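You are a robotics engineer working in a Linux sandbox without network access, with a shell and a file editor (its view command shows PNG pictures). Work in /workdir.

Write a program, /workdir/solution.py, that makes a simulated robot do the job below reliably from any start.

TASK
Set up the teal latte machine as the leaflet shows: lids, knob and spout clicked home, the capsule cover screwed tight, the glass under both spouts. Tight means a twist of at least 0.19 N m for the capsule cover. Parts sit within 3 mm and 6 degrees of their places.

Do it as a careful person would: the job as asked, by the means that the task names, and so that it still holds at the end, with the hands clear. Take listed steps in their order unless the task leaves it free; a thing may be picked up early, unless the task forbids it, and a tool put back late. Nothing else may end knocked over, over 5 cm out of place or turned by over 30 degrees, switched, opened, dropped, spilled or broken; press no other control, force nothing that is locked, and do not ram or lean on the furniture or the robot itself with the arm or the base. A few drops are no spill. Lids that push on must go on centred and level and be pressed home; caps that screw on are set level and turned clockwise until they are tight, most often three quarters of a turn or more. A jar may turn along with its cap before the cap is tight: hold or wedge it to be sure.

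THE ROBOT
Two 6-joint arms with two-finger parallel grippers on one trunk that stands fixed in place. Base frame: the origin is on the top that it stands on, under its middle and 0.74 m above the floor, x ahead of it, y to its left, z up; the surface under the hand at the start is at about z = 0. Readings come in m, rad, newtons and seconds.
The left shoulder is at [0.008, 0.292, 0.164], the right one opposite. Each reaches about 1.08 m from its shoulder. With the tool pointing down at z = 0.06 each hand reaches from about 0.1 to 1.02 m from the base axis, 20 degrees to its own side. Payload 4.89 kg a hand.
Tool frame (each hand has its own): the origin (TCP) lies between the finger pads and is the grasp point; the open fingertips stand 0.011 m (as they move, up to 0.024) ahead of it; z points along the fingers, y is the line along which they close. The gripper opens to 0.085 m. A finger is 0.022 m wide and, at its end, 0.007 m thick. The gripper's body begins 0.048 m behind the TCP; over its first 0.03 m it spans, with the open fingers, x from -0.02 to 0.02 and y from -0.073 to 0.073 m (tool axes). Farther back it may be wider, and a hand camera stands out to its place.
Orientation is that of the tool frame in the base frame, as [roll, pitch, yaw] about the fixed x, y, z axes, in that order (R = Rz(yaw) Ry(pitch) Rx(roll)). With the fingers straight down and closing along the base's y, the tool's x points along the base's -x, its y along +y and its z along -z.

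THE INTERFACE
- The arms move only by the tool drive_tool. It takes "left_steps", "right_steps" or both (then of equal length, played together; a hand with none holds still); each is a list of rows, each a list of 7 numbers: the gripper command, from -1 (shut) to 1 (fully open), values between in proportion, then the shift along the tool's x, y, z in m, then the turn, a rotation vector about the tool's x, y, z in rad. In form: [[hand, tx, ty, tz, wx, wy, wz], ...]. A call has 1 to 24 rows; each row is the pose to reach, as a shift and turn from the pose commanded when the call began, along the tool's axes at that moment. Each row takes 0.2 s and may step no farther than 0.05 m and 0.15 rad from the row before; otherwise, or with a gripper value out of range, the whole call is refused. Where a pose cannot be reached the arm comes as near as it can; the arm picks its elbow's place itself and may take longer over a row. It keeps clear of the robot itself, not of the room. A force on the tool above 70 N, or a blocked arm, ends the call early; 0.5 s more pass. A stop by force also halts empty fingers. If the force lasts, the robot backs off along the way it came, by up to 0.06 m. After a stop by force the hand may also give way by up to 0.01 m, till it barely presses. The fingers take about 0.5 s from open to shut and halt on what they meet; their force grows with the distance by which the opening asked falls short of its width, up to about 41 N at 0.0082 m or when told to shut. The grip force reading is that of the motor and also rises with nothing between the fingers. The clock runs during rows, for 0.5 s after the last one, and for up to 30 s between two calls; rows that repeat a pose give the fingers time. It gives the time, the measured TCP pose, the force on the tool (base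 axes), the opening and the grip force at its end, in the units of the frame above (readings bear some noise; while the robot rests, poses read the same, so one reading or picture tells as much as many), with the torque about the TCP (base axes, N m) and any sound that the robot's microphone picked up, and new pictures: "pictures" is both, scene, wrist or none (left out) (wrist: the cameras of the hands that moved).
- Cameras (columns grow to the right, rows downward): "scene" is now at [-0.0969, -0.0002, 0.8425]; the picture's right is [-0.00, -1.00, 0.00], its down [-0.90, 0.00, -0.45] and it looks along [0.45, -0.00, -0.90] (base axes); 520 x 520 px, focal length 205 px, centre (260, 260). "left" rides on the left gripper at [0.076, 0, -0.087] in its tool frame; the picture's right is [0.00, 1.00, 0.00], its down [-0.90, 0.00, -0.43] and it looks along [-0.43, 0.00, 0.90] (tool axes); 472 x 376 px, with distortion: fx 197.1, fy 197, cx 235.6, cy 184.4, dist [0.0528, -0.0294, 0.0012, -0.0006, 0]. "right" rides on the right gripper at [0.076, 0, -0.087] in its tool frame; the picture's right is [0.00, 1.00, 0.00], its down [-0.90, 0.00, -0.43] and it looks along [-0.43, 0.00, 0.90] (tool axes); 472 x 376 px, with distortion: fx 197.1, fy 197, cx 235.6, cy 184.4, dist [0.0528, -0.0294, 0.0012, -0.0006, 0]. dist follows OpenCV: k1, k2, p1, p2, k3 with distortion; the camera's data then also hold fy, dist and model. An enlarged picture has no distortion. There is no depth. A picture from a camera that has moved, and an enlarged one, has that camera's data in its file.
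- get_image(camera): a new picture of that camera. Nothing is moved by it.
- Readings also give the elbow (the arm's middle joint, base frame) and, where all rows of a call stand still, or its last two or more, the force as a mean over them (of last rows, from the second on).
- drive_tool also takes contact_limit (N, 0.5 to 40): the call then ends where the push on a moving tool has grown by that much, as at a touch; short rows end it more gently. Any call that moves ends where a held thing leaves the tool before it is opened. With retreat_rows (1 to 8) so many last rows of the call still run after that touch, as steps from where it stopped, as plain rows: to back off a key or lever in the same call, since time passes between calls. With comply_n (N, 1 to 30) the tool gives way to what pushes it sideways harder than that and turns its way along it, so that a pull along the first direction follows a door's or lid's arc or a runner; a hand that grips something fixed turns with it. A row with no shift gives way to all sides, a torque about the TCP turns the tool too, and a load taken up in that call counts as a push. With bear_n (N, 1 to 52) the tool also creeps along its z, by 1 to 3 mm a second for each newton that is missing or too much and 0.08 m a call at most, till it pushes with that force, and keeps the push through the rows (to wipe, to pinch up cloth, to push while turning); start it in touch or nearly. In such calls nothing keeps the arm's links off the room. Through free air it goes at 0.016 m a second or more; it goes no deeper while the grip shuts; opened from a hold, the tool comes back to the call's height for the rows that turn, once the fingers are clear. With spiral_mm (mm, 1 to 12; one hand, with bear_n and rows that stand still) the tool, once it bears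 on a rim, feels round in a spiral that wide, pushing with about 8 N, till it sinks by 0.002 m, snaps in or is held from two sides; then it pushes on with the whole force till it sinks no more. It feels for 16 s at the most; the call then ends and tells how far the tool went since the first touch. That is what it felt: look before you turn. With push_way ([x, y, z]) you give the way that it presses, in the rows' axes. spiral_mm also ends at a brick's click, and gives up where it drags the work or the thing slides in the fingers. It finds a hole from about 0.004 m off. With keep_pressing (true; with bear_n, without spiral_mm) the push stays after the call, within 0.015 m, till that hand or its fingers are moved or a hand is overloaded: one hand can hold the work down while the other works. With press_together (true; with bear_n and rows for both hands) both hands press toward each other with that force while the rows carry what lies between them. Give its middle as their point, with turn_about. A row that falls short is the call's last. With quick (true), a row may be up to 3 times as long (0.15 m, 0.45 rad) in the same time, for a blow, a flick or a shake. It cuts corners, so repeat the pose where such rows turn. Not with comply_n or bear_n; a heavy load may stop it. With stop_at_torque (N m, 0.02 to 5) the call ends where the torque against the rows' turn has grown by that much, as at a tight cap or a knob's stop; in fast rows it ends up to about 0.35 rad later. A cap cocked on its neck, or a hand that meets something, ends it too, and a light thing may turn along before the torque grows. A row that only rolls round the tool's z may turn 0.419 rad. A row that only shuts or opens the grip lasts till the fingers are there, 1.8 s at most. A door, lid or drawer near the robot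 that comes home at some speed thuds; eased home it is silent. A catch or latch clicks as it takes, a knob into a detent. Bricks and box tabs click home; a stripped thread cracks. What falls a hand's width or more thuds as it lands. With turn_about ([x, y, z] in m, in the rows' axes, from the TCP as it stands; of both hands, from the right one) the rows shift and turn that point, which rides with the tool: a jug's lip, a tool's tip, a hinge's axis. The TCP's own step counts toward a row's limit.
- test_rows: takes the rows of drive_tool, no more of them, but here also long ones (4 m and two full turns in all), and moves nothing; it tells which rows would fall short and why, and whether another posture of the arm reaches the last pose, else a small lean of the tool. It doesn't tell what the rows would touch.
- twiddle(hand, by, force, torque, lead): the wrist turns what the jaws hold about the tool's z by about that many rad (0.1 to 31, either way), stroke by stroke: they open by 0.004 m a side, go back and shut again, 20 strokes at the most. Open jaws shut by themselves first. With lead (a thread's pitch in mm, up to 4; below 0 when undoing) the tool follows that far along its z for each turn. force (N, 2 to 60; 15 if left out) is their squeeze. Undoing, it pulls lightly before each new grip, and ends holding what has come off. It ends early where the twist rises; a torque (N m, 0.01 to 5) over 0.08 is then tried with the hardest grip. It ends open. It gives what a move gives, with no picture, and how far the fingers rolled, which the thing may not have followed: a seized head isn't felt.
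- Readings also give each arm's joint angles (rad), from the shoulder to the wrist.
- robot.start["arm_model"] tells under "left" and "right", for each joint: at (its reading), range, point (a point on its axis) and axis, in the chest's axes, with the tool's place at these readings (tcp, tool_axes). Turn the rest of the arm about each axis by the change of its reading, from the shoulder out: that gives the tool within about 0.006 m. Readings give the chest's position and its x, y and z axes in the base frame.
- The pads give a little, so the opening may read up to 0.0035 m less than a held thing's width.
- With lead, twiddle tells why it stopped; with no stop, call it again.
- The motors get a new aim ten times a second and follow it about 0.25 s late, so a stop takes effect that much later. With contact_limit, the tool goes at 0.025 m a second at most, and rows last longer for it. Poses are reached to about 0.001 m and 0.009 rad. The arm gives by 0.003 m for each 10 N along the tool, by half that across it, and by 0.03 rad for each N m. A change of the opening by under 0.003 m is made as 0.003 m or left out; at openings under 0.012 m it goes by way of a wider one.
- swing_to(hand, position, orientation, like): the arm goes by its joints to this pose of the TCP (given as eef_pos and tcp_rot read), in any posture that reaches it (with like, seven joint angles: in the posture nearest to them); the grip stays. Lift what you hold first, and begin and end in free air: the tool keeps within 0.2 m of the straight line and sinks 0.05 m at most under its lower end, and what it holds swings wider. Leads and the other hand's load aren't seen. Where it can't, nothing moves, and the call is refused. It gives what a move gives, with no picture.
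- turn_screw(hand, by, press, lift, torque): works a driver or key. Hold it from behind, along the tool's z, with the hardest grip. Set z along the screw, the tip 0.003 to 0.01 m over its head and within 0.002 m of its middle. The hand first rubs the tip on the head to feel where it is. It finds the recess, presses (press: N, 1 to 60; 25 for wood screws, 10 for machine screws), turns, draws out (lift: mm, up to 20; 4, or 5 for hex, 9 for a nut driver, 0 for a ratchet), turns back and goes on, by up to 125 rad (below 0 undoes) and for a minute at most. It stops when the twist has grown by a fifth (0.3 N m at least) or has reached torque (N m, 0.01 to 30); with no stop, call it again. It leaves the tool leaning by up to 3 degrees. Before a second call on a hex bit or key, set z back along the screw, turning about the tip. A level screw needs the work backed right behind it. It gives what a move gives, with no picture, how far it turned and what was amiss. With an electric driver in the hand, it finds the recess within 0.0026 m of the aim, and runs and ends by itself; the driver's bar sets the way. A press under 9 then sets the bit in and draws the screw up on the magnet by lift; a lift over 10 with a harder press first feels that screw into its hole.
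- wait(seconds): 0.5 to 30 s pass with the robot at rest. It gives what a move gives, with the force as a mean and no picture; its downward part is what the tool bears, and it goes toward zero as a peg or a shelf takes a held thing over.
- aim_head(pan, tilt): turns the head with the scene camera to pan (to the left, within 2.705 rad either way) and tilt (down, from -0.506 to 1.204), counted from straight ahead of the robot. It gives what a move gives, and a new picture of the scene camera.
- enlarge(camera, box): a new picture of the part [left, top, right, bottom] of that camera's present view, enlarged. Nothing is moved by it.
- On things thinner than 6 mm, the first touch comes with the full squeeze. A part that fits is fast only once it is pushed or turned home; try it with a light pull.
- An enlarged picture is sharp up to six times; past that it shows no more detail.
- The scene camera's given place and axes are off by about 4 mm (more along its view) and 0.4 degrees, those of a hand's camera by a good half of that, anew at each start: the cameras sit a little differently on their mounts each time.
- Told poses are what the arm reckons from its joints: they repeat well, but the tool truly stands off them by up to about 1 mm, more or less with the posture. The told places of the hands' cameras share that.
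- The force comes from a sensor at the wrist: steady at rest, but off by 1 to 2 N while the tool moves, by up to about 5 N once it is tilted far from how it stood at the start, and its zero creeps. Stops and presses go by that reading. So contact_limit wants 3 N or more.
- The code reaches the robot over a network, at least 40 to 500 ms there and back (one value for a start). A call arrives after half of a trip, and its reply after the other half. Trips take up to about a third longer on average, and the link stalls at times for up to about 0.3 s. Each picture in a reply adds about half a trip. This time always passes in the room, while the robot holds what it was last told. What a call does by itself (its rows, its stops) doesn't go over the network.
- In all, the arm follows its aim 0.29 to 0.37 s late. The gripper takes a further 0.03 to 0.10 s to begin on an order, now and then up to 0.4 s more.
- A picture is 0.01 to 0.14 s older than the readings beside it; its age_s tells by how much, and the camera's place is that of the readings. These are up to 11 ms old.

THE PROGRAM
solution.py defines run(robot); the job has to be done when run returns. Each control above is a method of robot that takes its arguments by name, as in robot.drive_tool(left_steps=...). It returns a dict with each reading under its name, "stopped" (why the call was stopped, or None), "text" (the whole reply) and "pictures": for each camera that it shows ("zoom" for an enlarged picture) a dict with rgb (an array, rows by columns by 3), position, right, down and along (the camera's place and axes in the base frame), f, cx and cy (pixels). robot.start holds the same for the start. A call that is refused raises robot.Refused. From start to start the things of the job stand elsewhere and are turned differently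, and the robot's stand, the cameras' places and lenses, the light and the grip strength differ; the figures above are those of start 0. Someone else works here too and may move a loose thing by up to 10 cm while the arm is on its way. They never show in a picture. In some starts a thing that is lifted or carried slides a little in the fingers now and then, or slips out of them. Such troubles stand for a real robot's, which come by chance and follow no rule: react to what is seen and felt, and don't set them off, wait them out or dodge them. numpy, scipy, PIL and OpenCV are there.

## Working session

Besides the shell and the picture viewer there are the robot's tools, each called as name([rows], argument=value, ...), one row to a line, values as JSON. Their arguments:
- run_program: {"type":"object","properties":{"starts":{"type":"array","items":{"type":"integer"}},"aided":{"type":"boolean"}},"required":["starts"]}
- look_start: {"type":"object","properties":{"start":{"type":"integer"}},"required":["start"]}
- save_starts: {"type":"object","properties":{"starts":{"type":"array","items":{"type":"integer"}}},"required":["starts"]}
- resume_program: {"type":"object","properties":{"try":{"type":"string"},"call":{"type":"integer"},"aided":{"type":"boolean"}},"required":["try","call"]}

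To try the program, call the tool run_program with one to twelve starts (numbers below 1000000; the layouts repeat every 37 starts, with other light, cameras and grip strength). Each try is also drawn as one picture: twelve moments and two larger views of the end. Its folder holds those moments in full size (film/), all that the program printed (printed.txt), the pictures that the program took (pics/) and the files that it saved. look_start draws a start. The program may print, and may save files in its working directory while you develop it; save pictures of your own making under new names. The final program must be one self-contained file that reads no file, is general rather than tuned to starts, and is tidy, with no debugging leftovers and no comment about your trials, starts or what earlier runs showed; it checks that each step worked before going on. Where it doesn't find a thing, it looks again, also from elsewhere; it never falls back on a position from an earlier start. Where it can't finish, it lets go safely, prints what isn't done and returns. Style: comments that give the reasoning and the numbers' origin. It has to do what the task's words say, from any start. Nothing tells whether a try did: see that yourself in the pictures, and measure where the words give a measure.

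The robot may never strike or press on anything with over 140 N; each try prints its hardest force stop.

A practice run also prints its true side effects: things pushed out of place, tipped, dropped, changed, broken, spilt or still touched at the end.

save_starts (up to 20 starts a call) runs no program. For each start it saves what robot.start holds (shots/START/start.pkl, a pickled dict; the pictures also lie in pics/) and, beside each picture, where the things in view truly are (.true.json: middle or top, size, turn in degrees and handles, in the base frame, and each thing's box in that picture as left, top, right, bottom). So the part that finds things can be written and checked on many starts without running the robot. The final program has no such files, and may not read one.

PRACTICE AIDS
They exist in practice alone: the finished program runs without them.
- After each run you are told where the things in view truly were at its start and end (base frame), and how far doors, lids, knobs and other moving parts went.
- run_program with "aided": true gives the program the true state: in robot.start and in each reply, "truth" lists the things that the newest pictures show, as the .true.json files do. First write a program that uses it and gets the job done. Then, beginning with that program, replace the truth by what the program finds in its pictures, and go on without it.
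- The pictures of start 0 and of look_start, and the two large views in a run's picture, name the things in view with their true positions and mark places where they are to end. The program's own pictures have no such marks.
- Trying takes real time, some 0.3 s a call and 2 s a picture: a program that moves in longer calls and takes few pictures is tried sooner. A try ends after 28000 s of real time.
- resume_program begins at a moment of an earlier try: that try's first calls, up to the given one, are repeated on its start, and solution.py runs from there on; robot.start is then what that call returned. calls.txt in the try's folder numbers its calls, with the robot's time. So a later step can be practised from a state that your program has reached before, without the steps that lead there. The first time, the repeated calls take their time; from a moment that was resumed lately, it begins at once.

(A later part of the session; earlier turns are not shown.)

run_program(starts=[12,13,14,15,16,17,18,19,20,21,22,23], aided=true)

```text
start 12: the program ran to its end; ended at 953 s after 536 calls; force stops 0; side effects: none; picture: runs/021_start12/film.png
truly, at the start (base frame, m): teal latte machine middle [0.364, 0.098, 0.092], turned -94.0 degrees; small drip tray middle [0.205, 0.28, 0.012], turned 133.0 degrees; drip grid middle [0.095, 0.196, 0.007], turned 11.0 degrees; tall water tank middle [0.51, 0.35, 0.07], turned -50.0 degrees; purple coffee capsule middle [0.101, -0.014, 0.013], turned 117.0 degrees; short milk container middle [0.416, -0.278, 0.048], turned -163.0 degrees; suction tube middle [0.239, -0.206, 0.069], turned -87.0 degrees; water tank lid middle [0.464, 0.521, 0.013], turned 110.0 degrees; capsule cover middle [0.204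, -0.003, 0.023], turned -41.0 degrees; frothing lid middle [0.106, -0.168, 0.015], turned -143.0 degrees; froth knob middle [0.305, -0.135, 0.011], turned 90.0 degrees; milk spout middle [0.236, -0.134, 0.038], turned -87.0 degrees; leaflet middle [0.579, 0.072, 0.233], turned -89.0 degrees; letter d middle [0.393, -0.396, 0.038], turned -90.0 degrees
truly, at the end (base frame, m): teal latte machine middle [0.364, 0.097, 0.092], turned -94.0 degrees; small drip tray middle [0.319, 0.098, 0.02], turned 86.0 degrees; drip grid middle [0.318, 0.099, 0.033], turned -94.0 degrees; tall water tank middle [0.391, 0.186, 0.082], turned -94.0 degrees; short milk container middle [0.313, 0.007, 0.06], turned 86.0 degrees; suction tube middle [0.315, -0.007, 0.083], turned -64.0 degrees; latte glass middle [0.318, 0.099, 0.078], turned -45.0 degrees; water tank lid middle [0.391, 0.186, 0.159], turned -94.0 degrees; capsule cover middle [0.389, 0.092, 0.198], turned 151.0 degrees; frothing lid middle [0.313, 0.007, 0.116], turned -95.0 degrees; froth knob middle [0.315, -0.008, 0.142], turned 116.0 degrees; milk spout middle [0.303, 0.058, 0.134], turned -94.0 degrees; leaflet middle [0.555, -0.001, 0.233], turned -87.0 degrees; letter d middle [0.393, -0.396, 0.038], turned -90.0 degrees; letter h middle [0.337, -0.396, 0.038], turned -90.0 degrees; letter e middle [0.393, -0.442, 0.038], turned -90.0 degrees
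#9 TRUTH MOVED leaflet [0.579, 0.072, 0.233] -> [0.555, -0.001, 0.233] tilt 0
#535 The latte machine is set up.
off: []
calls 536 time 953 cpu 92

start 13: the program ran to its end; ended at 1025 s after 571 calls; force stops 0; side effects: none; picture: runs/021_start13/film.png
truly, at the start (base frame, m): teal latte machine middle [0.395, -0.067, 0.092], turned -90.0 degrees; small drip tray middle [0.239, -0.023, 0.012], turned -25.0 degrees; drip grid middle [0.211, -0.237, 0.007], turned 24.0 degrees; tall water tank middle [0.419, 0.297, 0.07], turned -40.0 degrees; purple coffee capsule middle [0.16, 0.018, 0.013], turned -175.0 degrees; short milk container middle [0.245, -0.405, 0.048], turned 56.0 degrees; suction tube middle [0.389, -0.343, 0.069], turned -84.0 degrees; latte glass middle [0.463, 0.175, 0.038], turned 108.0 degrees; water tank lid middle [0.3, 0.29, 0.013], turned 116.0 degrees; capsule cover middle [0.249, 0.132, 0.023], turned -125.0 degrees; frothing lid middle [0.456, -0.425, 0.015], turned 82.0 degrees; froth knob middle [0.453, -0.314, 0.011], turned 147.0 degrees; milk spout middle [0.382, -0.271, 0.038], turned -84.0 degrees; leaflet middle [0.624, -0.065, 0.233], turned -90.0 degrees; drying block middle [0.385, -0.296, 0.018], turned -84.0 degrees; letter d middle [0.443, -0.546, 0.038], turned -90.0 degrees
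truly, at the end (base frame, m): teal latte machine middle [0.395, -0.067, 0.092], turned -90.0 degrees; small drip tray middle [0.35, -0.069, 0.02], turned -90.0 degrees; drip grid middle [0.35, -0.069, 0.033], turned 91.0 degrees; tall water tank middle [0.415, 0.025, 0.082], turned -90.0 degrees; short milk container middle [0.351, -0.163, 0.06], turned -90.0 degrees; suction tube middle [0.355, -0.177, 0.084], turned -65.0 degrees; latte glass middle [0.347, -0.069, 0.078], turned 108.0 degrees; water tank lid middle [0.415, 0.025, 0.159], turned -90.0 degrees; capsule cover middle [0.42, -0.07, 0.198], turned 37.0 degrees; frothing lid middle [0.351, -0.163, 0.117], turned -90.0 degrees; froth knob middle [0.355, -0.177, 0.143], turned 161.0 degrees; milk spout middle [0.338, -0.112, 0.135], turned -90.0 degrees; leaflet middle [0.624, -0.065, 0.233], turned -90.0 degrees; drying block middle [0.385, -0.296, 0.018], turned -84.0 degrees; letter d middle [0.443, -0.546, 0.038], turned -90.0 degrees; letter h middle [0.387, -0.546, 0.038], turned -90.0 degrees
#179 TRUTH MOVED water tank lid [0.3, 0.29, 0.013] -> [0.266, 0.376, 0.013] tilt 0
#181 Trouble: the tank lid does not show where it was.
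#555 Trouble: the machine does not show where it was.
#570 The latte machine is set up.
off: []
calls 571 time 1025 cpu 117

start 14: the program ran to its end; ended at 1141 s after 494 calls; force stops 1, the hardest at 100 N; side effects: none; picture: runs/021_start14/film.png
truly, at the start (base frame, m): teal latte machine middle [0.404, 0.038, 0.092], turned -92.0 degrees; small drip tray middle [0.249, 0.165, 0.012], turned 81.0 degrees; drip grid middle [0.132, 0.225, 0.007], turned -32.0 degrees; tall water tank middle [0.408, 0.258, 0.07], turned -176.0 degrees; purple coffee capsule middle [0.245, -0.074, 0.013], turned -40.0 degrees; short milk container middle [0.178, -0.237, 0.048], turned 2.0 degrees; suction tube middle [0.419, -0.281, 0.069], turned -93.0 degrees; latte glass middle [0.546, 0.365, 0.038], turned -177.0 degrees; water tank lid middle [0.297, 0.297, 0.013], turned -173.0 degrees; capsule cover middle [0.163, -0.001, 0.023], turned 158.0 degrees; frothing lid middle [0.509, -0.285, 0.015], turned 38.0 degrees; froth knob middle [0.136, -0.119, 0.011], turned 130.0 degrees; milk spout middle [0.423, -0.208, 0.038], turned -93.0 degrees; leaflet middle [0.622, 0.037, 0.233], turned -92.0 degrees; drying block middle [0.422, -0.234, 0.018], turned -93.0 degrees; letter d middle [0.443, -0.446, 0.038], turned -90.0 degrees
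truly, at the end (base frame, m): teal latte machine middle [0.404, 0.038, 0.092], turned -92.0 degrees; small drip tray middle [0.358, 0.036, 0.02], turned -92.0 degrees; drip grid middle [0.357, 0.036, 0.033], turned -92.0 degrees; tall water tank middle [0.427, 0.129, 0.082], turned 88.0 degrees; short milk container middle [0.356, -0.056, 0.06], turned -92.0 degrees; suction tube middle [0.419, -0.281, 0.069], turned -93.0 degrees; latte glass middle [0.546, 0.365, 0.038], turned -177.0 degrees; water tank lid middle [0.427, 0.129, 0.159], turned -92.0 degrees; capsule cover middle [0.429, 0.034, 0.198], turned -116.0 degrees; frothing lid middle [0.509, -0.285, 0.015], turned 38.0 degrees; froth knob middle [0.136, -0.119, 0.011], turned 130.0 degrees; milk spout middle [0.423, -0.208, 0.038], turned -93.0 degrees; drying block middle [0.422, -0.234, 0.018], turned -93.0 degrees; letter d middle [0.443, -0.446, 0.038], turned -90.0 degrees; letter h middle [0.387, -0.446, 0.038], turned -90.0 degrees; leaflet middle [0.641, 0.01, 0.233], turned -93.0 degrees
#438 Trouble: the frothing lid is nowhere to be seen.
#461 TRUTH MOVED leaflet [0.622, 0.037, 0.233] -> [0.641, 0.01, 0.233] tilt 0
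#461 Trouble: the left hand was stopped in row 16 (left hand): the force on the tool passed its limit at 100 N (the readings are from after the stop).
#493 Giving up: the frothing lid could not be fitted.
#493 Not fitted: frothing lid, suction tube, froth knob, milk spout, glass.
off: 5
calls 494 time 1140 cpu 220

start 15: the program ran to its end; ended at 970 s after 491 calls; force stops 0; side effects: none; picture: runs/021_start15/film.png
truly, at the start (base frame, m): teal latte machine middle [0.351, 0.128, 0.092], turned -91.0 degrees; small drip tray middle [0.175, 0.289, 0.012], turned 59.0 degrees; drip grid middle [0.148, 0.047, 0.007], turned 108.0 degrees; tall water tank middle [0.398, 0.337, 0.07], turned 90.0 degrees; purple coffee capsule middle [0.138, -0.083, 0.013], turned -166.0 degrees; short milk container middle [0.196, -0.239, 0.048], turned -26.0 degrees; suction tube middle [0.307, -0.165, 0.069], turned -118.0 degrees; latte glass middle [0.21, 0.405, 0.038], turned -20.0 degrees; water tank lid middle [0.455, 0.445, 0.013], turned -9.0 degrees; capsule cover middle [0.141, 0.194, 0.023], turned 79.0 degrees; frothing lid middle [0.517, -0.217, 0.015], turned -68.0 degrees; froth knob middle [0.244, -0.053, 0.011], turned -94.0 degrees; milk spout middle [0.341, -0.102, 0.038], turned -118.0 degrees; leaflet middle [0.574, 0.085, 0.233], turned -88.0 degrees; drying block middle [0.329, -0.124, 0.018], turned -118.0 degrees; letter d middle [0.393, -0.396, 0.038], turned -90.0 degrees
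truly, at the end (base frame, m): teal latte machine middle [0.351, 0.128, 0.092], turned -91.0 degrees; small drip tray middle [0.305, 0.125, 0.02], turned -90.0 degrees; drip grid middle [0.304, 0.125, 0.033], turned -90.0 degrees; tall water tank middle [0.371, 0.218, 0.082], turned -91.0 degrees; short milk container middle [0.305, 0.034, 0.06], turned -91.0 degrees; suction tube middle [0.309, 0.02, 0.083], turned -90.0 degrees; latte glass middle [0.303, 0.125, 0.078], turned 145.0 degrees; water tank lid middle [0.371, 0.218, 0.159], turned -90.0 degrees; capsule cover middle [0.376, 0.125, 0.198], turned -117.0 degrees; frothing lid middle [0.305, 0.034, 0.116], turned -91.0 degrees; froth knob middle [0.309, 0.02, 0.142], turned -64.0 degrees; milk spout middle [0.293, 0.085, 0.134], turned -91.0 degrees; leaflet middle [0.574, 0.085, 0.233], turned -88.0 degrees; letter d middle [0.393, -0.396, 0.038], turned -90.0 degrees; letter h middle [0.337, -0.396, 0.038], turned -90.0 degrees; letter e middle [0.393, -0.442, 0.038], turned -90.0 degrees
#490 The latte machine is set up.
off: []
calls 491 time 969 cpu 113

start 16: the program ran to its end; ended at 1012 s after 588 calls; force stops 0; side effects: none; picture: runs/021_start16/film.png
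truly, at the start (base frame, m): teal latte machine middle [0.395, 0.033, 0.092], turned -90.0 degrees; small drip tray middle [0.358, 0.258, 0.012], turned 133.0 degrees; drip grid middle [0.487, 0.256, 0.007], turned -31.0 degrees; tall water tank middle [0.55, 0.406, 0.07], turned -143.0 degrees; purple coffee capsule middle [0.267, -0.059, 0.013], turned 104.0 degrees; short milk container middle [0.412, -0.218, 0.048], turned 6.0 degrees; suction tube middle [0.263, -0.236, 0.069], turned -98.0 degrees; latte glass middle [0.416, 0.356, 0.038], turned -72.0 degrees; water tank lid middle [0.176, 0.274, 0.013], turned 97.0 degrees; capsule cover middle [0.209, 0.062, 0.023], turned -132.0 degrees; frothing lid middle [0.21, -0.357, 0.015], turned 147.0 degrees; froth knob middle [0.211, -0.015, 0.011], turned 113.0 degrees; milk spout middle [0.274, -0.165, 0.038], turned -98.0 degrees; leaflet middle [0.624, 0.03, 0.233], turned -90.0 degrees; letter d middle [0.443, -0.446, 0.038], turned -90.0 degrees; letter h middle [0.387, -0.446, 0.038], turned -90.0 degrees
truly, at the end (base frame, m): teal latte machine middle [0.395, 0.033, 0.092], turned -90.0 degrees; small drip tray middle [0.35, 0.029, 0.02], turned 90.0 degrees; drip grid middle [0.35, 0.03, 0.033], turned -90.0 degrees; tall water tank middle [0.414, 0.123, 0.082], turned 90.0 degrees; purple coffee capsule middle [0.421, 0.03, 0.188], turned 149.0 degrees; short milk container middle [0.351, -0.062, 0.06], turned 90.0 degrees; latte glass middle [0.349, 0.03, 0.078], turned 77.0 degrees; water tank lid middle [0.414, 0.123, 0.159], turned 90.0 degrees; capsule cover middle [0.42, 0.03, 0.198], turned 98.0 degrees; frothing lid middle [0.351, -0.062, 0.116], turned -90.0 degrees; froth knob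 middle [0.355, -0.076, 0.142], turned 99.0 degrees; milk spout middle [0.34, -0.012, 0.134], turned -94.0 degrees; drying block middle [0.27, -0.19, 0.018], turned -98.0 degrees; leaflet middle [0.624, 0.03, 0.233], turned -90.0 degrees; letter h middle [0.387, -0.446, 0.038], turned -90.0 degrees; letter d middle [0.443, -0.446, 0.038], turned -90.0 degrees
#89 Trouble: the drip tray does not sit in its place.
#587 The latte machine is set up.
off: ['milk spout 1.7 mm -4 deg']
calls 588 time 1012 cpu 106

start 17: the program ran to its end; ended at 2853 s after 1697 calls; force stops 0; side effects: none; picture: runs/021_start17/film.png
truly, at the start (base frame, m): teal latte machine middle [0.385, 0.031, 0.092], turned -92.0 degrees; small drip tray middle [0.26, 0.231, 0.012], turned -109.0 degrees; drip grid middle [0.194, 0.127, 0.007], turned -113.0 degrees; tall water tank middle [0.445, 0.242, 0.07], turned 76.0 degrees; purple coffee capsule middle [0.215, -0.246, 0.013], turned 153.0 degrees; short milk container middle [0.543, -0.251, 0.048], turned -72.0 degrees; suction tube middle [0.3, -0.239, 0.069], turned -90.0 degrees; latte glass middle [0.347, 0.354, 0.038], turned -85.0 degrees; water tank lid middle [0.567, 0.426, 0.013], turned -151.0 degrees; capsule cover middle [0.12, -0.026, 0.023], turned -125.0 degrees; frothing lid middle [0.335, -0.352, 0.015], turned -31.0 degrees; froth knob middle [0.161, -0.115, 0.011], turned 91.0 degrees; milk spout middle [0.3, -0.167, 0.038], turned -90.0 degrees; leaflet middle [0.62, 0.021, 0.233], turned -91.0 degrees; letter d middle [0.443, -0.446, 0.038], turned -90.0 degrees; letter h middle [0.387, -0.446, 0.038], turned -90.0 degrees
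truly, at the end (base frame, m): teal latte machine middle [0.354, 0.028, 0.092], turned -92.0 degrees; small drip tray middle [0.309, 0.026, 0.02], turned -92.0 degrees; drip grid middle [0.309, 0.026, 0.033], turned -93.0 degrees; tall water tank middle [0.378, 0.118, 0.082], turned 88.0 degrees; short milk container middle [0.306, -0.066, 0.06], turned 88.0 degrees; latte glass middle [0.308, 0.026, 0.078], turned 78.0 degrees; water tank lid middle [0.378, 0.118, 0.159], turned 88.0 degrees; capsule cover middle [0.379, 0.024, 0.198], turned 78.0 degrees; frothing lid middle [0.306, -0.066, 0.116], turned -92.0 degrees; froth knob middle [0.309, -0.08, 0.142], turned 84.0 degrees; milk spout middle [0.294, -0.015, 0.134], turned -92.0 degrees; leaflet middle [0.62, 0.021, 0.233], turned -91.0 degrees; letter d middle [0.443, -0.446, 0.038], turned -90.0 degrees; letter h middle [0.387, -0.446, 0.038], turned -90.0 degrees; letter e middle [0.443, -0.492, 0.038], turned -90.0 degrees; drying block middle [0.3, -0.193, 0.018], turned -90.0 degrees
#47 TRUTH MOVED teal latte machine [0.385, 0.031, 0.092] -> [0.355, 0.028, 0.092] tilt 0
#648 Trouble: the milk container does not go into its seat.
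#959 Trouble: the milk container does not go into its seat.
#1116 Trouble: the milk container does not sit in its place.
#1122 Trouble: the milk container does not sit in its place.
#1455 Trouble: the milk container does not go into its seat.
#1696 The latte machine is set up.
off: []
calls 1697 time 2852 cpu 172

start 18: the program ran to its end; ended at 242 s after 101 calls; force stops 0; side effects: none; picture: runs/021_start18/film.png
truly, at the start (base frame, m): teal latte machine middle [0.284, -0.018, 0.092], turned -86.0 degrees; small drip tray middle [0.28, 0.198, 0.012], turned 114.0 degrees; drip grid middle [0.1, -0.026, 0.007], turned -87.0 degrees; tall water tank middle [0.329, 0.321, 0.07], turned 75.0 degrees; short milk container middle [0.378, -0.289, 0.048], turned -112.0 degrees; suction tube middle [0.229, -0.299, 0.069], turned -124.0 degrees; latte glass middle [0.114, 0.112, 0.038], turned -101.0 degrees; water tank lid middle [0.13, 0.208, 0.013], turned 161.0 degrees; capsule cover middle [0.071, -0.128, 0.023], turned 100.0 degrees; frothing lid middle [0.306, -0.406, 0.015], turned -5.0 degrees; froth knob middle [0.225, -0.377, 0.011], turned -134.0 degrees; milk spout middle [0.269, -0.239, 0.038], turned -124.0 degrees; leaflet middle [0.524, -0.07, 0.233], turned -90.0 degrees; drying block middle [0.254, -0.261, 0.018], turned -124.0 degrees; letter d middle [0.343, -0.546, 0.038], turned -90.0 degrees; letter h middle [0.287, -0.546, 0.038], turned -90.0 degrees
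truly, at the end (base frame, m): teal latte machine middle [0.284, -0.018, 0.092], turned -86.0 degrees; small drip tray middle [0.28, 0.198, 0.012], turned 114.0 degrees; drip grid middle [0.1, -0.026, 0.007], turned -87.0 degrees; tall water tank middle [0.329, 0.321, 0.07], turned 75.0 degrees; short milk container middle [0.378, -0.289, 0.048], turned -112.0 degrees; suction tube middle [0.229, -0.299, 0.069], turned -124.0 degrees; latte glass middle [0.114, 0.112, 0.038], turned -101.0 degrees; water tank lid middle [0.13, 0.208, 0.013], turned 161.0 degrees; capsule cover middle [0.071, -0.128, 0.023], turned 100.0 degrees; frothing lid middle [0.306, -0.406, 0.015], turned -5.0 degrees; froth knob middle [0.225, -0.377, 0.011], turned -134.0 degrees; milk spout middle [0.269, -0.239, 0.038], turned -124.0 degrees; leaflet middle [0.524, -0.07, 0.233], turned -90.0 degrees; drying block middle [0.254, -0.261, 0.018], turned -124.0 degrees; letter d middle [0.343, -0.546, 0.038], turned -90.0 degrees
#100 Giving up: the drip tray could not be fitted.
#100 Not fitted: drip tray, drip grid, water tank, tank lid, capsule, capsule cover, milk container, frothing lid, suction tube, froth knob, milk spout, glass.
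off: 12
calls 101 time 239 cpu 49

start 19: the program ran to its end; ended at 923 s after 588 calls; force stops 0; side effects: none; picture: runs/021_start19/film.png
truly, at the start (base frame, m): teal latte machine middle [0.409, -0.057, 0.092], turned -85.0 degrees; small drip tray middle [0.343, 0.171, 0.012], turned 127.0 degrees; drip grid middle [0.144, 0.274, 0.007], turned 79.0 degrees; tall water tank middle [0.167, 0.012, 0.07], turned -170.0 degrees; purple coffee capsule middle [0.451, -0.253, 0.013], turned -128.0 degrees; short milk container middle [0.097, -0.112, 0.048], turned 89.0 degrees; suction tube middle [0.315, -0.335, 0.069], turned -102.0 degrees; latte glass middle [0.291, 0.316, 0.038], turned 87.0 degrees; water tank lid middle [0.459, 0.301, 0.013], turned -113.0 degrees; capsule cover middle [0.162, 0.138, 0.023], turned 6.0 degrees; frothing lid middle [0.377, -0.434, 0.015], turned 151.0 degrees; milk spout middle [0.33, -0.264, 0.038], turned -102.0 degrees; leaflet middle [0.632, -0.062, 0.233], turned -90.0 degrees; letter d middle [0.443, -0.546, 0.038], turned -90.0 degrees; letter e middle [0.443, -0.592, 0.038], turned -90.0 degrees; letter h middle [0.387, -0.546, 0.038], turned -90.0 degrees
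truly, at the end (base frame, m): teal latte machine middle [0.409, -0.057, 0.092], turned -85.0 degrees; small drip tray middle [0.364, -0.064, 0.02], turned -85.0 degrees; drip grid middle [0.364, -0.064, 0.033], turned -85.0 degrees; tall water tank middle [0.422, 0.035, 0.082], turned -86.0 degrees; purple coffee capsule middle [0.434, -0.058, 0.188], turned -64.0 degrees; short milk container middle [0.373, -0.155, 0.06], turned -85.0 degrees; suction tube middle [0.378, -0.169, 0.083], turned -41.0 degrees; latte glass middle [0.363, -0.063, 0.078], turned -103.0 degrees; water tank lid middle [0.422, 0.035, 0.159], turned -86.0 degrees; capsule cover middle [0.435, -0.058, 0.198], turned 144.0 degrees; frothing lid middle [0.373, -0.155, 0.116], turned -86.0 degrees; froth knob middle [0.378, -0.169, 0.142], turned -12.0 degrees; milk spout middle [0.356, -0.106, 0.134], turned -86.0 degrees; drying block middle [0.325, -0.289, 0.018], turned -102.0 degrees; letter h middle [0.387, -0.546, 0.038], turned -90.0 degrees; leaflet middle [0.632, -0.062, 0.233], turned -90.0 degrees
#121 Trouble: the drip grid has slipped out of the fingers.
#219 Trouble: the tank lid has slipped out of the fingers.
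#250 Trouble: the tank lid has slipped out of the fingers.
#587 The latte machine is set up.
off: []
calls 588 time 923 cpu 130

start 20: the program ran to its end; ended at 906 s after 563 calls; force stops 0; side effects: none; picture: runs/021_start20/film.png
truly, at the start (base frame, m): teal latte machine middle [0.401, 0.112, 0.092], turned -100.0 degrees; small drip tray middle [0.072, 0.213, 0.012], turned -118.0 degrees; tall water tank middle [0.35, 0.346, 0.07], turned -14.0 degrees; purple coffee capsule middle [0.1, -0.09, 0.013], turned 75.0 degrees; short milk container middle [0.525, -0.219, 0.048], turned -8.0 degrees; suction tube middle [0.377, -0.17, 0.069], turned -92.0 degrees; latte glass middle [0.211, 0.203, 0.038], turned 168.0 degrees; water tank lid middle [0.552, 0.464, 0.013], turned -143.0 degrees; capsule cover middle [0.223, 0.103, 0.023], turned 75.0 degrees; frothing lid middle [0.289, -0.16, 0.015], turned 97.0 degrees; froth knob middle [0.256, -0.021, 0.011], turned 123.0 degrees; milk spout middle [0.38, -0.098, 0.038], turned -92.0 degrees; letter d middle [0.443, -0.396, 0.038], turned -90.0 degrees; letter h middle [0.387, -0.396, 0.038], turned -90.0 degrees; letter e middle [0.443, -0.442, 0.038], turned -90.0 degrees; letter i middle [0.387, -0.442, 0.038], turned -90.0 degrees
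truly, at the end (base frame, m): teal latte machine middle [0.401, 0.112, 0.092], turned -100.0 degrees; small drip tray middle [0.356, 0.116, 0.02], turned 80.0 degrees; drip grid middle [0.356, 0.115, 0.033], turned 80.0 degrees; tall water tank middle [0.437, 0.197, 0.082], turned -100.0 degrees; short milk container middle [0.341, 0.025, 0.06], turned -100.0 degrees; suction tube middle [0.343, 0.01, 0.083], turned -69.0 degrees; latte glass middle [0.354, 0.116, 0.078], turned 55.0 degrees; water tank lid middle [0.437, 0.197, 0.159], turned 80.0 degrees; capsule cover middle [0.426, 0.104, 0.198], turned -77.0 degrees; frothing lid middle [0.341, 0.025, 0.116], turned -100.0 degrees; froth knob middle [0.343, 0.011, 0.142], turned 97.0 degrees; milk spout middle [0.337, 0.077, 0.134], turned -100.0 degrees; letter d middle [0.443, -0.396, 0.038], turned -90.0 degrees; letter h middle [0.387, -0.396, 0.038], turned -90.0 degrees; letter e middle [0.443, -0.442, 0.038], turned -90.0 degrees; letter i middle [0.387, -0.442, 0.038], turned -90.0 degrees
#562 The latte machine is set up.
off: []
calls 563 time 906 cpu 102

start 21: the program ran to its end; ended at 1071 s after 578 calls; force stops 0; side effects: none; picture: runs/021_start21/film.png
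truly, at the start (base frame, m): teal latte machine middle [0.329, -0.014, 0.092], turned -87.0 degrees; small drip tray middle [0.109, 0.124, 0.012], turned 149.0 degrees; drip grid middle [0.238, 0.256, 0.007], turned -147.0 degrees; tall water tank middle [0.474, 0.252, 0.07], turned -45.0 degrees; purple coffee capsule middle [0.178, 0.021, 0.013], turned 110.0 degrees; short milk container middle [0.394, -0.318, 0.048], turned -19.0 degrees; suction tube middle [0.259, -0.344, 0.069], turned -122.0 degrees; latte glass middle [0.254, 0.416, 0.038], turned -78.0 degrees; water tank lid middle [0.407, 0.39, 0.013], turned 90.0 degrees; capsule cover middle [0.135, -0.075, 0.023], turned -154.0 degrees; frothing lid middle [0.084, -0.252, 0.015], turned -173.0 degrees; froth knob middle [0.105, 0.011, 0.011], turned 68.0 degrees; milk spout middle [0.298, -0.283, 0.038], turned -122.0 degrees; leaflet middle [0.574, -0.02, 0.233], turned -90.0 degrees; letter d middle [0.393, -0.496, 0.038], turned -90.0 degrees; letter e middle [0.393, -0.542, 0.038], turned -90.0 degrees
truly, at the end (base frame, m): teal latte machine middle [0.329, -0.014, 0.092], turned -87.0 degrees; small drip tray middle [0.284, -0.019, 0.02], turned -87.0 degrees; drip grid middle [0.283, -0.019, 0.033], turned 94.0 degrees; tall water tank middle [0.343, 0.078, 0.082], turned -87.0 degrees; short milk container middle [0.288, -0.11, 0.06], turned -87.0 degrees; suction tube middle [0.293, -0.124, 0.083], turned -9.0 degrees; latte glass middle [0.282, -0.018, 0.078], turned 104.0 degrees; water tank lid middle [0.343, 0.078, 0.159], turned -87.0 degrees; capsule cover middle [0.354, -0.016, 0.198], turned -36.0 degrees; frothing lid middle [0.288, -0.11, 0.116], turned -87.0 degrees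; froth knob middle [0.293, -0.124, 0.142], turned 101.0 degrees; milk spout middle [0.273, -0.061, 0.134], turned -86.0 degrees; drying block middle [0.284, -0.305, 0.018], turned -122.0 degrees; leaflet middle [0.574, -0.02, 0.233], turned -90.0 degrees; letter h middle [0.337, -0.496, 0.038], turned -90.0 degrees; letter d middle [0.393, -0.496, 0.038], turned -90.0 degrees
#577 The latte machine is set up.
off: []
calls 578 time 1071 cpu 116

start 22: the program ran to its end; ended at 938 s after 523 calls; force stops 0; side effects: none; picture: runs/021_start22/film.png
truly, at the start (base frame, m): teal latte machine middle [0.364, 0.08, 0.092], turned -91.0 degrees; small drip tray middle [0.192, 0.325, 0.012], turned -14.0 degrees; drip grid middle [0.186, 0.17, 0.007], turned -43.0 degrees; tall water tank middle [0.391, 0.302, 0.07], turned -89.0 degrees; purple coffee capsule middle [0.238, 0.008, 0.013], turned -75.0 degrees; short milk container middle [0.472, -0.276, 0.048], turned -1.0 degrees; suction tube middle [0.257, -0.207, 0.069], turned -86.0 degrees; latte glass middle [0.33, 0.519, 0.038], turned -5.0 degrees; water tank lid middle [0.389, 0.417, 0.013], turned -27.0 degrees; capsule cover middle [0.166, -0.24, 0.023], turned 134.0 degrees; frothing lid middle [0.4, -0.171, 0.015], turned 95.0 degrees; froth knob middle [0.323, -0.133, 0.011], turned -9.0 degrees; milk spout middle [0.252, -0.135, 0.038], turned -86.0 degrees; leaflet middle [0.574, 0.08, 0.233], turned -90.0 degrees; letter d middle [0.393, -0.396, 0.038], turned -90.0 degrees; letter e middle [0.393, -0.442, 0.038], turned -90.0 degrees
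truly, at the end (base frame, m): teal latte machine middle [0.365, 0.08, 0.092], turned -91.0 degrees; small drip tray middle [0.319, 0.078, 0.02], turned -91.0 degrees; drip grid middle [0.319, 0.077, 0.033], turned 89.0 degrees; tall water tank middle [0.386, 0.17, 0.082], turned 89.0 degrees; purple coffee capsule middle [0.35, -0.175, 0.013], turned 114.0 degrees; short milk container middle [0.472, -0.276, 0.048], turned -1.0 degrees; suction tube middle [0.257, -0.207, 0.069], turned -86.0 degrees; latte glass middle [0.33, 0.519, 0.038], turned -5.0 degrees; water tank lid middle [0.386, 0.17, 0.159], turned -91.0 degrees; capsule cover middle [0.166, -0.24, 0.023], turned 134.0 degrees; frothing lid middle [0.4, -0.171, 0.015], turned 95.0 degrees; froth knob middle [0.323, -0.133, 0.011], turned -9.0 degrees; milk spout middle [0.252, -0.135, 0.038], turned -86.0 degrees; leaflet middle [0.574, 0.08, 0.233], turned -90.0 degrees; letter d middle [0.393, -0.396, 0.038], turned -90.0 degrees; letter h middle [0.337, -0.396, 0.038], turned -90.0 degrees
#52 TRUTH MOVED small drip tray [0.192, 0.325, 0.012] -> [0.232, 0.267, 0.012] tilt 0
#54 Trouble: the drip tray does not show where it was.
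#277 Trouble: the capsule has slipped out of the fingers.
#316 Trouble: the capsule has slipped out of the fingers.
#384 Trouble: the capsule is nowhere to be seen.
#452 Trouble: the capsule is nowhere to be seen.
#520 Trouble: the capsule is nowhere to be seen.
#520 Giving up: the capsule could not be fitted.
#522 Not fitted: capsule, capsule cover, milk container, frothing lid, suction tube, froth knob, milk spout, glass.
off: 8
calls 523 time 938 cpu 100

start 23: the program ran to its end; ended at 1370 s after 664 calls; force stops 0; side effects: none; picture: runs/021_start23/film.png
truly, at the start (base frame, m): teal latte machine middle [0.374, 0.124, 0.092], turned -90.0 degrees; small drip tray middle [0.218, 0.383, 0.012], turned -74.0 degrees; drip grid middle [0.125, 0.115, 0.007], turned -66.0 degrees; tall water tank middle [0.228, 0.014, 0.07], turned -88.0 degrees; purple coffee capsule middle [0.219, -0.082, 0.013], turned -111.0 degrees; short milk container middle [0.097, -0.118, 0.048], turned 44.0 degrees; suction tube middle [0.312, -0.191, 0.069], turned -75.0 degrees; latte glass middle [0.272, 0.498, 0.038], turned -37.0 degrees; water tank lid middle [0.482, 0.371, 0.013], turned -116.0 degrees; capsule cover middle [0.326, 0.361, 0.023], turned -85.0 degrees; frothing lid middle [0.439, -0.206, 0.015], turned 38.0 degrees; froth knob middle [0.194, 0.23, 0.011], turned 140.0 degrees; milk spout middle [0.293, -0.122, 0.038], turned -75.0 degrees; leaflet middle [0.574, 0.08, 0.233], turned -90.0 degrees; letter d middle [0.393, -0.396, 0.038], turned -90.0 degrees; drying block middle [0.3, -0.147, 0.018], turned -75.0 degrees
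truly, at the end (base frame, m): teal latte machine middle [0.374, 0.124, 0.092], turned -90.0 degrees; small drip tray middle [0.329, 0.121, 0.02], turned 90.0 degrees; drip grid middle [0.329, 0.121, 0.033], turned 91.0 degrees; tall water tank middle [0.394, 0.215, 0.082], turned 90.0 degrees; short milk container middle [0.33, 0.029, 0.06], turned -90.0 degrees; suction tube middle [0.334, 0.015, 0.083], turned -46.0 degrees; latte glass middle [0.328, 0.122, 0.078], turned 159.0 degrees; water tank lid middle [0.394, 0.215, 0.159], turned -90.0 degrees; capsule cover middle [0.399, 0.121, 0.198], turned 52.0 degrees; frothing lid middle [0.33, 0.029, 0.116], turned -90.0 degrees; froth knob middle [0.334, 0.015, 0.142], turned 124.0 degrees; milk spout middle [0.317, 0.08, 0.134], turned -90.0 degrees; leaflet middle [0.574, 0.08, 0.233], turned -90.0 degrees; letter d middle [0.393, -0.396, 0.038], turned -90.0 degrees; letter h middle [0.337, -0.396, 0.038], turned -90.0 degrees; letter e middle [0.393, -0.442, 0.038], turned -90.0 degrees
#163 Trouble: the drip grid has slipped out of the fingers.
#237 TRUTH MOVED drip grid [0.101, 0.14, 0.036] -> [0.129, 0.14, 0.007] tilt 0
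#663 The latte machine is set up.
off: []
calls 664 time 1369 cpu 160
```

```bash
cd /workdir && grep -n "frothing lid\|==.*patch\|Trouble\|limit\|tiles" runs/021_start14/trace.txt | cut -c1-170 | head -110
```

```text
6:#1 t=0 == tiles
19:        0.52 frothing lid [ 511.7  -285.22    0.  ] lean 0 vs truth [ 2.7  -0.22  0.  ] 1.0
54:    #49 identify frothing lid -> 0.27 frothing lid [616.73 207.92   0.  ] lean 0 vs truth [107.73 492.92   0.  ] 135.3
55:#51 t=136 == tiles
57:        0.60 frothing lid [ 509.59 -285.36    0.  ] lean 0 vs truth [ 0.59 -0.36  0.  ] 0.4
58:        0.48 frothing lid [ 509.53 -285.49    0.  ] lean 0 vs truth [ 0.53 -0.49  0.  ] -179.9
59:        0.37 frothing lid [653.09 225.76   0.  ] lean 0 vs truth [144.09 510.76   0.  ] 50.0
60:        0.36 frothing lid [ 403.07 -457.45    0.  ] lean 0 vs truth [-105.93 -172.45    0.  ] 52.1
61:        0.35 frothing lid [623.84 232.91   0.  ] lean 0 vs truth [114.84 517.91   0.  ] -128.0
62:        0.34 frothing lid [623.75 247.81   0.  ] lean 0 vs truth [114.75 532.81   0.  ] -128.2
63:        0.33 frothing lid [623.83 227.67   0.  ] lean 0 vs truth [114.83 512.67   0.  ] 52.0
64:        0.33 frothing lid [623.81 241.09   0.  ] lean 0 vs truth [114.81 526.09   0.  ] -128.5
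65:        0.31 frothing lid [643.25 231.89   0.  ] lean 0 vs truth [134.25 516.89   0.  ] -129.7
66:        0.31 frothing lid [ 414.6  -443.68    0.  ] lean 0 vs truth [ -94.4  -158.68    0.  ] -37.9
67:        0.31 frothing lid [ 414.61 -443.53    0.  ] lean 0 vs truth [ -94.39 -158.53    0.  ] 142.5
68:        0.30 frothing lid [634.46 236.82   0.  ] lean 0 vs truth [125.46 521.82   0.  ] -37.8
69:        0.30 frothing lid [ 394.31 -454.23    0.  ] lean 0 vs truth [-114.69 -169.23    0.  ] 52.3
70:    #58 identify frothing lid -> 0.24 frothing lid [631.32 206.27   0.  ] lean 0 vs truth [122.32 491.27   0.  ] -44.7
71:#58 t=136 == go_and_see right frothing lid  
72:    #60 identify frothing lid -> 0.32 frothing lid [ 397.25 -454.41    0.  ] lean 0 vs truth [-111.75 -169.41    0.  ] 52.0
73:    #61 identify frothing lid -> 0.25 frothing lid [627.19 210.93   0.  ] lean 0 vs truth [118.19 495.93   0.  ] -40.0
74:    #62 identify frothing lid -> 0.30 frothing lid [597.01 227.49   0.  ] lean 0 vs truth [ 88.01 512.49   0.  ] 141.4
75:#62 t=147 == go_and_see right patch  
77:#64 t=154 == go_and_see left patch  
79:#68 t=167 == go_and_see left patch  
80:#68 t=167 == go_and_see right patch  
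82:#70 t=175 == go_and_see right patch  
84:#73 t=183 == go_and_see right patch  
86:        0.34 frothing lid [ 394.64 -452.67    0.  ] lean 0 vs truth [-114.36 -167.67    0.  ] -127.7
87:        0.33 frothing lid [ 405.07 -442.1     0.  ] lean 0 vs truth [-103.93 -157.1     0.  ] 142.4
88:        0.32 frothing lid [ 394.61 -452.49    0.  ] lean 0 vs truth [-114.39 -167.49    0.  ] 52.3
89:#76 t=193 == go_and_see right frothing lid  
90:    #78 identify frothing lid -> 0.35 frothing lid [ 417.92 -443.39    0.  ] lean 0 vs truth [ -91.08 -158.39    0.  ] 142.1
91:    #79 identify frothing lid -> 0.30 frothing lid [ 397.6  -453.93    0.  ] lean 0 vs truth [-111.4  -168.93    0.  ] 52.0
92:#79 t=196 == go_and_see left patch  
94:#83 t=211 == go_and_see left patch  
96:#86 t=222 == go_and_see left patch  
98:#88 t=224 == go_and_see right patch  
100:#91 t=235 == go_and_see left patch  
102:#94 t=246 == go_and_see right patch  
104:#98 t=260 == go_and_see right patch  
106:        0.62 frothing lid [ 508.22 -283.78    0.  ] lean 0 vs truth [-0.78  1.22  0.  ] 0.2
108:        0.37 frothing lid [616.88 207.95   0.  ] lean 0 vs truth [107.88 492.95   0.  ] 135.1
109:        0.35 frothing lid [600.98 188.42   0.  ] lean 0 vs truth [ 91.98 473.42   0.  ] 43.3
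110:        0.32 frothing lid [616.96 207.92   0.  ] lean 0 vs truth [107.96 492.92   0.  ] -44.9
111:        0.31 frothing lid [606.28 209.67   0.  ] lean 0 vs truth [ 97.28 494.67   0.  ] -45.7
112:    #103 identify frothing lid -> 0.26 frothing lid [616.38 207.87   0.  ] lean 0 vs truth [107.38 492.87   0.  ] 135.3
113:#103 t=270 == go_and_see left patch  
115:#106 t=282 == go_and_see right patch  
117:#109 t=290 == go_and_see right patch  
119:        0.69 frothing lid [ 507.88 -284.2     0.  ] lean 0 vs truth [-1.12  0.8   0.  ] 0.4
120:        0.51 frothing lid [ 507.86 -284.2     0.  ] lean 0 vs truth [-1.14  0.8   0.  ] -179.7
121:#111 t=294 == go_and_see left patch  
123:        0.36 frothing lid [643.11 186.28   0.  ] lean 0 vs truth [134.11 471.28   0.  ] -49.3
124:        0.31 frothing lid [602.4  194.05   0.  ] lean 0 vs truth [ 93.4  479.05   0.  ] 49.1
125:#114 t=301 == go_and_see right patch  
298:#370 t=794 == tiles
300:        0.58 frothing lid [ 509.53 -285.33    0.  ] lean 0 vs truth [ 0.53 -0.33  0.  ] 0.4
301:        0.48 frothing lid [ 509.52 -285.5     0.  ] lean 0 vs truth [ 0.52 -0.5   0.  ] -179.9
302:        0.37 frothing lid [ 403.09 -454.21    0.  ] lean 0 vs truth [-105.91 -169.21    0.  ] -127.7
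303:        0.36 frothing lid [ 403.11 -457.47    0.  ] lean 0 vs truth [-105.89 -172.47    0.  ] 52.1
304:        0.35 frothing lid [623.91 233.06   0.  ] lean 0 vs truth [114.91 518.06   0.  ] -127.9
305:        0.32 frothing lid [623.91 227.8    0.  ] lean 0 vs truth [114.91 512.8    0.  ] 52.1
306:        0.32 frothing lid [623.95 236.64   0.  ] lean 0 vs truth [114.95 521.64   0.  ] -128.0
307:        0.31 frothing lid [643.25 231.94   0.  ] lean 0 vs truth [134.25 516.94   0.  ] -129.7
308:        0.31 frothing lid [ 414.69 -443.1     0.  ] lean 0 vs truth [ -94.31 -158.1     0.  ] -36.8
309:        0.31 frothing lid [ 414.67 -443.13    0.  ] lean 0 vs truth [ -94.33 -158.13    0.  ] 143.4
310:#376 t=794 == go_and_see right frothing lid  
311:    #379 identify frothing lid -> 0.31 frothing lid [ 397.47 -448.92    0.  ] lean 0 vs truth [-111.53 -163.92    0.  ] -128.1
312:#379 t=805 == go_and_see right frothing lid  
313:    #381 identify frothing lid -> 0.31 frothing lid [ 397.56 -454.42    0.  ] lean 0 vs truth [-111.44 -169.42    0.  ] 52.0
314:    #382 identify frothing lid -> 0.25 frothing lid [625.42 210.85   0.  ] lean 0 vs truth [116.42 495.85   0.  ] -40.0
315:#382 t=808 == go_and_see right patch  
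317:#384 t=815 == go_and_see left patch  
319:#389 t=830 == go_and_see left patch  
320:#389 t=830 == go_and_see right patch  
322:#391 t=838 == go_and_see right patch  
324:#394 t=846 == go_and_see right patch  
326:        0.35 frothing lid [ 394.11 -452.89    0.  ] lean 0 vs truth [-114.89 -167.89    0.  ] -127.9
327:        0.34 frothing lid [ 394.06 -452.77    0.  ] lean 0 vs truth [-114.94 -167.77    0.  ] 52.1
328:        0.33 frothing lid [ 404.57 -442.25    0.  ] lean 0 vs truth [-104.43 -157.25    0.  ] 142.1
329:#397 t=856 == go_and_see right frothing lid  
330:    #399 identify frothing lid -> 0.39 frothing lid [ 417.75 -443.69    0.  ] lean 0 vs truth [ -91.25 -158.69    0.  ] 142.2
331:    #400 identify frothing lid -> 0.30 frothing lid [ 418.03 -443.66    0.  ] lean 0 vs truth [ -90.97 -158.66    0.  ] 142.0
332:#400 t=859 == go_and_see right frothing lid  
333:    #401 identify frothing lid -> 0.30 frothing lid [ 408.   -454.17    0.  ] lean 0 vs truth [-101.   -169.17    0.  ] 52.0
334:#401 t=859 == go_and_see left patch  
336:#405 t=875 == go_and_see left patch  
338:#408 t=886 == go_and_see left patch  
340:#410 t=888 == go_and_see right patch  
342:#413 t=898 == go_and_see left patch  
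344:#416 t=909 == go_and_see right patch  
346:#420 t=921 == go_and_see right patch  
348:        0.62 frothing lid [ 508.52 -283.21    0.  ] lean 0 vs truth [-0.48  1.79  0.  ] 0.2
349:        0.50 frothing lid [ 508.51 -283.2     0.  ] lean 0 vs truth [-0.49  1.8   0.  ] -179.8
350:        0.33 frothing lid [ 436.35 -460.02    0.  ] lean 0 vs truth [ -72.65 -175.02    0.  ] 52.4
351:        0.31 frothing lid [ 425.82 -449.54    0.  ] lean 0 vs truth [ -83.18 -164.54    0.  ] -37.8
353:        0.39 frothing lid [613.68 208.32   0.  ] lean 0 vs truth [104.68 493.32   0.  ] 134.5
354:        0.32 frothing lid [616.84 207.65   0.  ] lean 0 vs truth [107.84 492.65   0.  ] -45.0
355:    #424 identify frothing lid -> 0.25 frothing lid [613.72 207.81   0.  ] lean 0 vs truth [104.72 492.81   0.  ] 135.3
356:#424 t=926 == go_and_see left patch  
358:#427 t=939 == go_and_see right patch  
360:#430 t=947 == go_and_see right patch  
362:        0.68 frothing lid [ 508.16 -284.35    0.  ] lean 0 vs truth [-0.84  0.65  0.  ] 0.2
363:        0.52 frothing lid [ 508.14 -284.36    0.  ] lean 0 vs truth [-0.86  0.64  0.  ] -179.8
364:        0.41 frothing lid [ 510.88 -285.61    0.  ] lean 0 vs truth [ 1.88 -0.61  0.  ] -5.1
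365:#432 t=950 == go_and_see left patch  
367:#435 t=959 == go_and_see right patch  
369:>>> Trouble: the frothing lid is nowhere to be seen.
375:#444 t=974 == tiles
```

```bash
cd /workdir && grep -h spoutyaw runs/021_*/trace.txt | awk '{printf "%s:%s%s ", substr($3,1,7), $4, ($5=="stale"?"s":"")} END{print ""}' | sed 's/press_w:[^ ]* press:/\npress:/g' | cut -c1-1500; grep -c spoutyaw runs/021_*/trace.txt
```

```text
press:1 press:1 press:1 press:1 let_go:1 let_go:1 press:0 press:0 press:0 press:0 let_go:0 let_go:0 press:0 press:0 press:0 let_go:0 let_go:0 press:-1 press:-1 press:-1 press:-1 let_go:-4 let_go:-4 press_w:-4 press_w:-4 press_w:-4 
press:-4 press:-4 press:-4 press:-4 press:-4 
press:0 press:0 press:0 let_go:0 let_go:0 press:-1 press:0 press:0 press:0 let_go:0 let_go:0 press:0 press:0 press:0 press:0 let_go:0 let_go:0 press:1 press:1 press:1 press:1 let_go:1 let_go:1 press:0 press:0 press:0 let_go:0 let_go:0 
runs/021_start12/trace.txt:6
runs/021_start13/trace.txt:6
runs/021_start14/trace.txt:0
runs/021_start15/trace.txt:5
runs/021_start16/trace.txt:16
runs/021_start17/trace.txt:5
runs/021_start18/trace.txt:0
runs/021_start19/trace.txt:6
runs/021_start20/trace.txt:6
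runs/021_start21/trace.txt:6
runs/021_start22/trace.txt:0
runs/021_start23/trace.txt:5
```

```bash
cd /workdir && sed -n 1,54p runs/021_start14/trace.txt | cut -c1-150; grep -n -B12 -A6 "passed its limit" runs/021_start14/trace.txt | cut -c1-220 | head -40
```

```text
#0 t=0 == get_bearings
    #1 search 3 rests, 1 views, 5.5 s
        0.70 machine [404.85  36.45   0.  ] lean 0 vs truth [ 0.85 -1.55  0.  ] 0.9
        0.54 leaflet [616.99 -50.14   0.  ] lean 0 vs truth [ -5.01 -87.14   0.  ] 0.6
        0.31 machine [459.5  -13.18   0.  ] lean 0 vs truth [ 55.5  -51.18   0.  ] -88.9
#1 t=0 == tiles
    #7 search 13 rests, 6 views, 11.0 s
        0.75 milk container [ 182.8  -241.76    0.  ] lean 0 vs truth [ 4.8  -4.76  0.  ] 0.2
        0.75 milk container [ 182.74 -241.71    0.  ] lean 0 vs truth [ 4.74 -4.71  0.  ] 0.1
        0.72 tank lid [293.35 292.3    0.  ] lean 0 vs truth [-3.65 -4.7   0.  ] 1.3
        0.70 capsule [245.54 -77.25   0.  ] lean 0 vs truth [ 0.54 -3.25  0.  ] -0.0
        0.67 drip grid [130.33 219.37   0.  ] lean 0 vs truth [-1.67 -5.63  0.  ] 0.5
        0.63 water tank [405.11 255.16   0.  ] lean 0 vs truth [-2.89 -2.84  0.  ] 0.4
        0.62 water tank [404.39 254.95   0.  ] lean 0 vs truth [-3.61 -3.05  0.  ] 0.4
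        0.60 capsule cover [163.74  -5.43   0.  ] lean 0 vs truth [ 0.74 -4.43  0.  ] -2.1
        0.60 froth knob [ 138.38 -122.59    0.  ] lean 0 vs truth [ 2.38 -3.59  0.  ] -0.0
        0.59 drip tray [245.66 161.01   0.  ] lean 0 vs truth [-3.34 -3.99  0.  ] 0.0
        0.59 drying block [ 424.4  -235.31    0.  ] lean 0 vs truth [ 2.4  -1.31  0.  ] 1.0
        0.52 frothing lid [ 511.7  -285.22    0.  ] lean 0 vs truth [ 2.7  -0.22  0.  ] 1.0
        0.50 drip grid [249.81 161.94   0.  ] lean 0 vs truth [117.81 -63.06   0.  ] -66.8
        0.49 glass [537.8  359.61   0.  ] lean 0 vs truth [-8.2  -5.39  0.  ] 0.0
        0.48 tank lid [127.08 214.46   0.  ] lean 0 vs truth [-169.92  -82.54    0.  ] 51.5
        0.48 drip grid [139.85 235.02   0.  ] lean 0 vs truth [ 7.85 10.02  0.  ] 0.5
#7 t=0 == calibrate left
#7 t=0 == go_and_see left machine    
#10 t=24 == go_and_see left machine    
#12 t=28 == go_and_see left machine    
    mount [-0.91 -1.87 -2.95] [-0.25 -0.34 -0.27] machine vs truth [-1.23 -0.17 -0.01] 0.1 leaflet vs truth [ -5.01 -87.14   0.  ] 0.6
#15 t=35 == calibrate right
#15 t=35 == go_and_see right machine    
#18 t=45 == go_and_see right machine    
#20 t=49 == go_and_see right machine    
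    mount [-0.48  1.05 -2.81] [-0.23 -0.22 -0.24] machine vs truth [-1.2   0.77 -0.29] 0.4 leaflet vs truth [ -5.01 -87.14   0.  ] 0.6
    mount [ 0.22  2.68 -7.37] [ 0.23 -0.2   0.64] machine vs truth [-1.2   0.77 -0.29] 0.4 leaflet vs truth [ -9.3  -87.16  -0.08] 0.2
#24 t=60 == go_and_see right milk container  
    #27 identify milk container -> 0.67 milk container [ 176.4  -235.99   -0.29] lean 0 vs truth [-1.6   1.01 -0.29] -0.4
    #28 identify tank lid -> 0.83 tank lid [297.12 297.16   0.  ] lean 0 vs truth [0.12 0.16 0.  ] 0.2
    #29 identify capsule -> 0.65 capsule [244.1  -71.72  -0.29] lean 0 vs truth [-0.9   2.28 -0.29] 0.0
#29 t=68 == go_and_see left drip grid  
    #33 identify drip grid -> 0.85 drip grid [130.49 224.43  -0.29] lean 0 vs truth [-1.51 -0.57 -0.29] -0.3
#33 t=88 == go_and_see left water tank  
    #35 identify water tank -> 0.75 water tank [407.62 256.4   -0.29] lean 0 vs truth [-0.38 -1.6  -0.29] -0.5
    #36 identify capsule cover -> 0.75 capsule cover [161.11  -3.07  -0.29] lean 0 vs truth [-1.89 -2.07 -0.29] -0.9
#36 t=94 == go_and_see right froth knob  
    #40 identify froth knob -> 0.80 froth knob [ 135.02 -117.69   -0.29] lean 0 vs truth [-0.98  1.31 -0.29] 0.0
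    #41 identify drip tray -> 0.58 drip tray [247.75 167.59   0.  ] lean 0 vs truth [-1.25  2.59  0.  ] -0.4
#41 t=110 == go_and_see right drying block  
    #43 identify drying block -> 0.73 drying block [ 421.91 -232.68    0.  ] lean 0 vs truth [-0.09  1.32  0.  ] 0.0
#43 t=119 == go_and_see right suction tube  
    #45 identify suction tube -> 0.73 suction tube [ 418.98 -279.36    6.02] lean 0 vs truth [-0.02  1.64  0.02] -0.0
#45 t=123 == go_and_see right milk spout  
    #47 identify milk spout -> 0.72 milk spout [ 421.82 -230.69   23.23] lean 1 vs truth [ 0.12  2.03 -1.05] -0.2
    #48 identify glass -> 0.78 glass [546.9  364.36  -0.29] lean 0 vs truth [ 0.9  -0.64 -0.29] -0.0
    #49 identify frothing lid -> 0.27 frothing lid [616.73 207.92   0.  ] lean 0 vs truth [107.73 492.92   0.  ] 135.3
396-    #453 identify frothing lid -> 0.37 frothing lid [ 421.63 -428.76   30.  ] lean 180 vs truth [ -87.37 -143.76   30.  ] -38.3
397-    #454 identify frothing lid -> 0.34 frothing lid [ 402.08 -441.62   30.  ] lean 180 vs truth [-106.92 -156.62   30.  ] 142.2
398-    #455 identify frothing lid -> 0.35 frothing lid [ 421.5  -440.97   30.  ] lean 180 vs truth [ -87.5  -155.97   30.  ] -37.9
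399-    #456 identify frothing lid -> 0.34 frothing lid [ 414.54 -430.13   27.5 ] lean 90 vs truth [ -94.46 -145.13   27.5 ] 142.1
400-    #457 identify frothing lid -> 0.33 frothing lid [653.9  235.18  27.5 ] lean 90 vs truth [144.9  520.18  27.5 ] -40.5
401-    #458 identify frothing lid -> 0.47 frothing lid [621.18 248.38  27.5 ] lean 90 vs truth [112.18 533.38  27.5 ] 139.8
402-    #459 identify frothing lid -> 0.46 frothing lid [620.97 248.59  27.5 ] lean 90 vs truth [111.97 533.59  27.5 ] 139.7
403-#459 t=993 == detour frothing lid
404-#459 t=993 == righting frothing lid
405-#459 t=993 == righting frothing lid 
406-#459 t=993 == take frothing lid [left cost 4.2 tilt 90 w 76 BENCH]
407->>> TRUTH MOVED leaflet [0.622, 0.037, 0.233] -> [0.641, 0.01, 0.233] tilt 0
408:    #461 t=1035 drive_tool left p=[603.4 236.3 144.3] F=[-4.2 -0.4  2.5] M=[-0.05  0.09  0.01] w=65.2 ff=2.5 stops so far: 1, the hardest at 100 N | stopped in row 16 (left hand): the force on the tool passed its lim
409:>>> Trouble: the left hand was stopped in row 16 (left hand): the force on the tool passed its limit at 100 N (the readings are from after the stop).
410-#461 t=1035 == back_off
411-    #462 review right machine met 0.66 moved 0.9 
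412-    #463 review scene froth knob met 0.74 moved 1.1 
413-    #464 review right drying block met 0.92 moved 0.5 
414-    #465 review scene glass met 0.81 moved 3.0 
415-    #466 review left frothing lid met 0.28 moved 2.2 DOUBT
```

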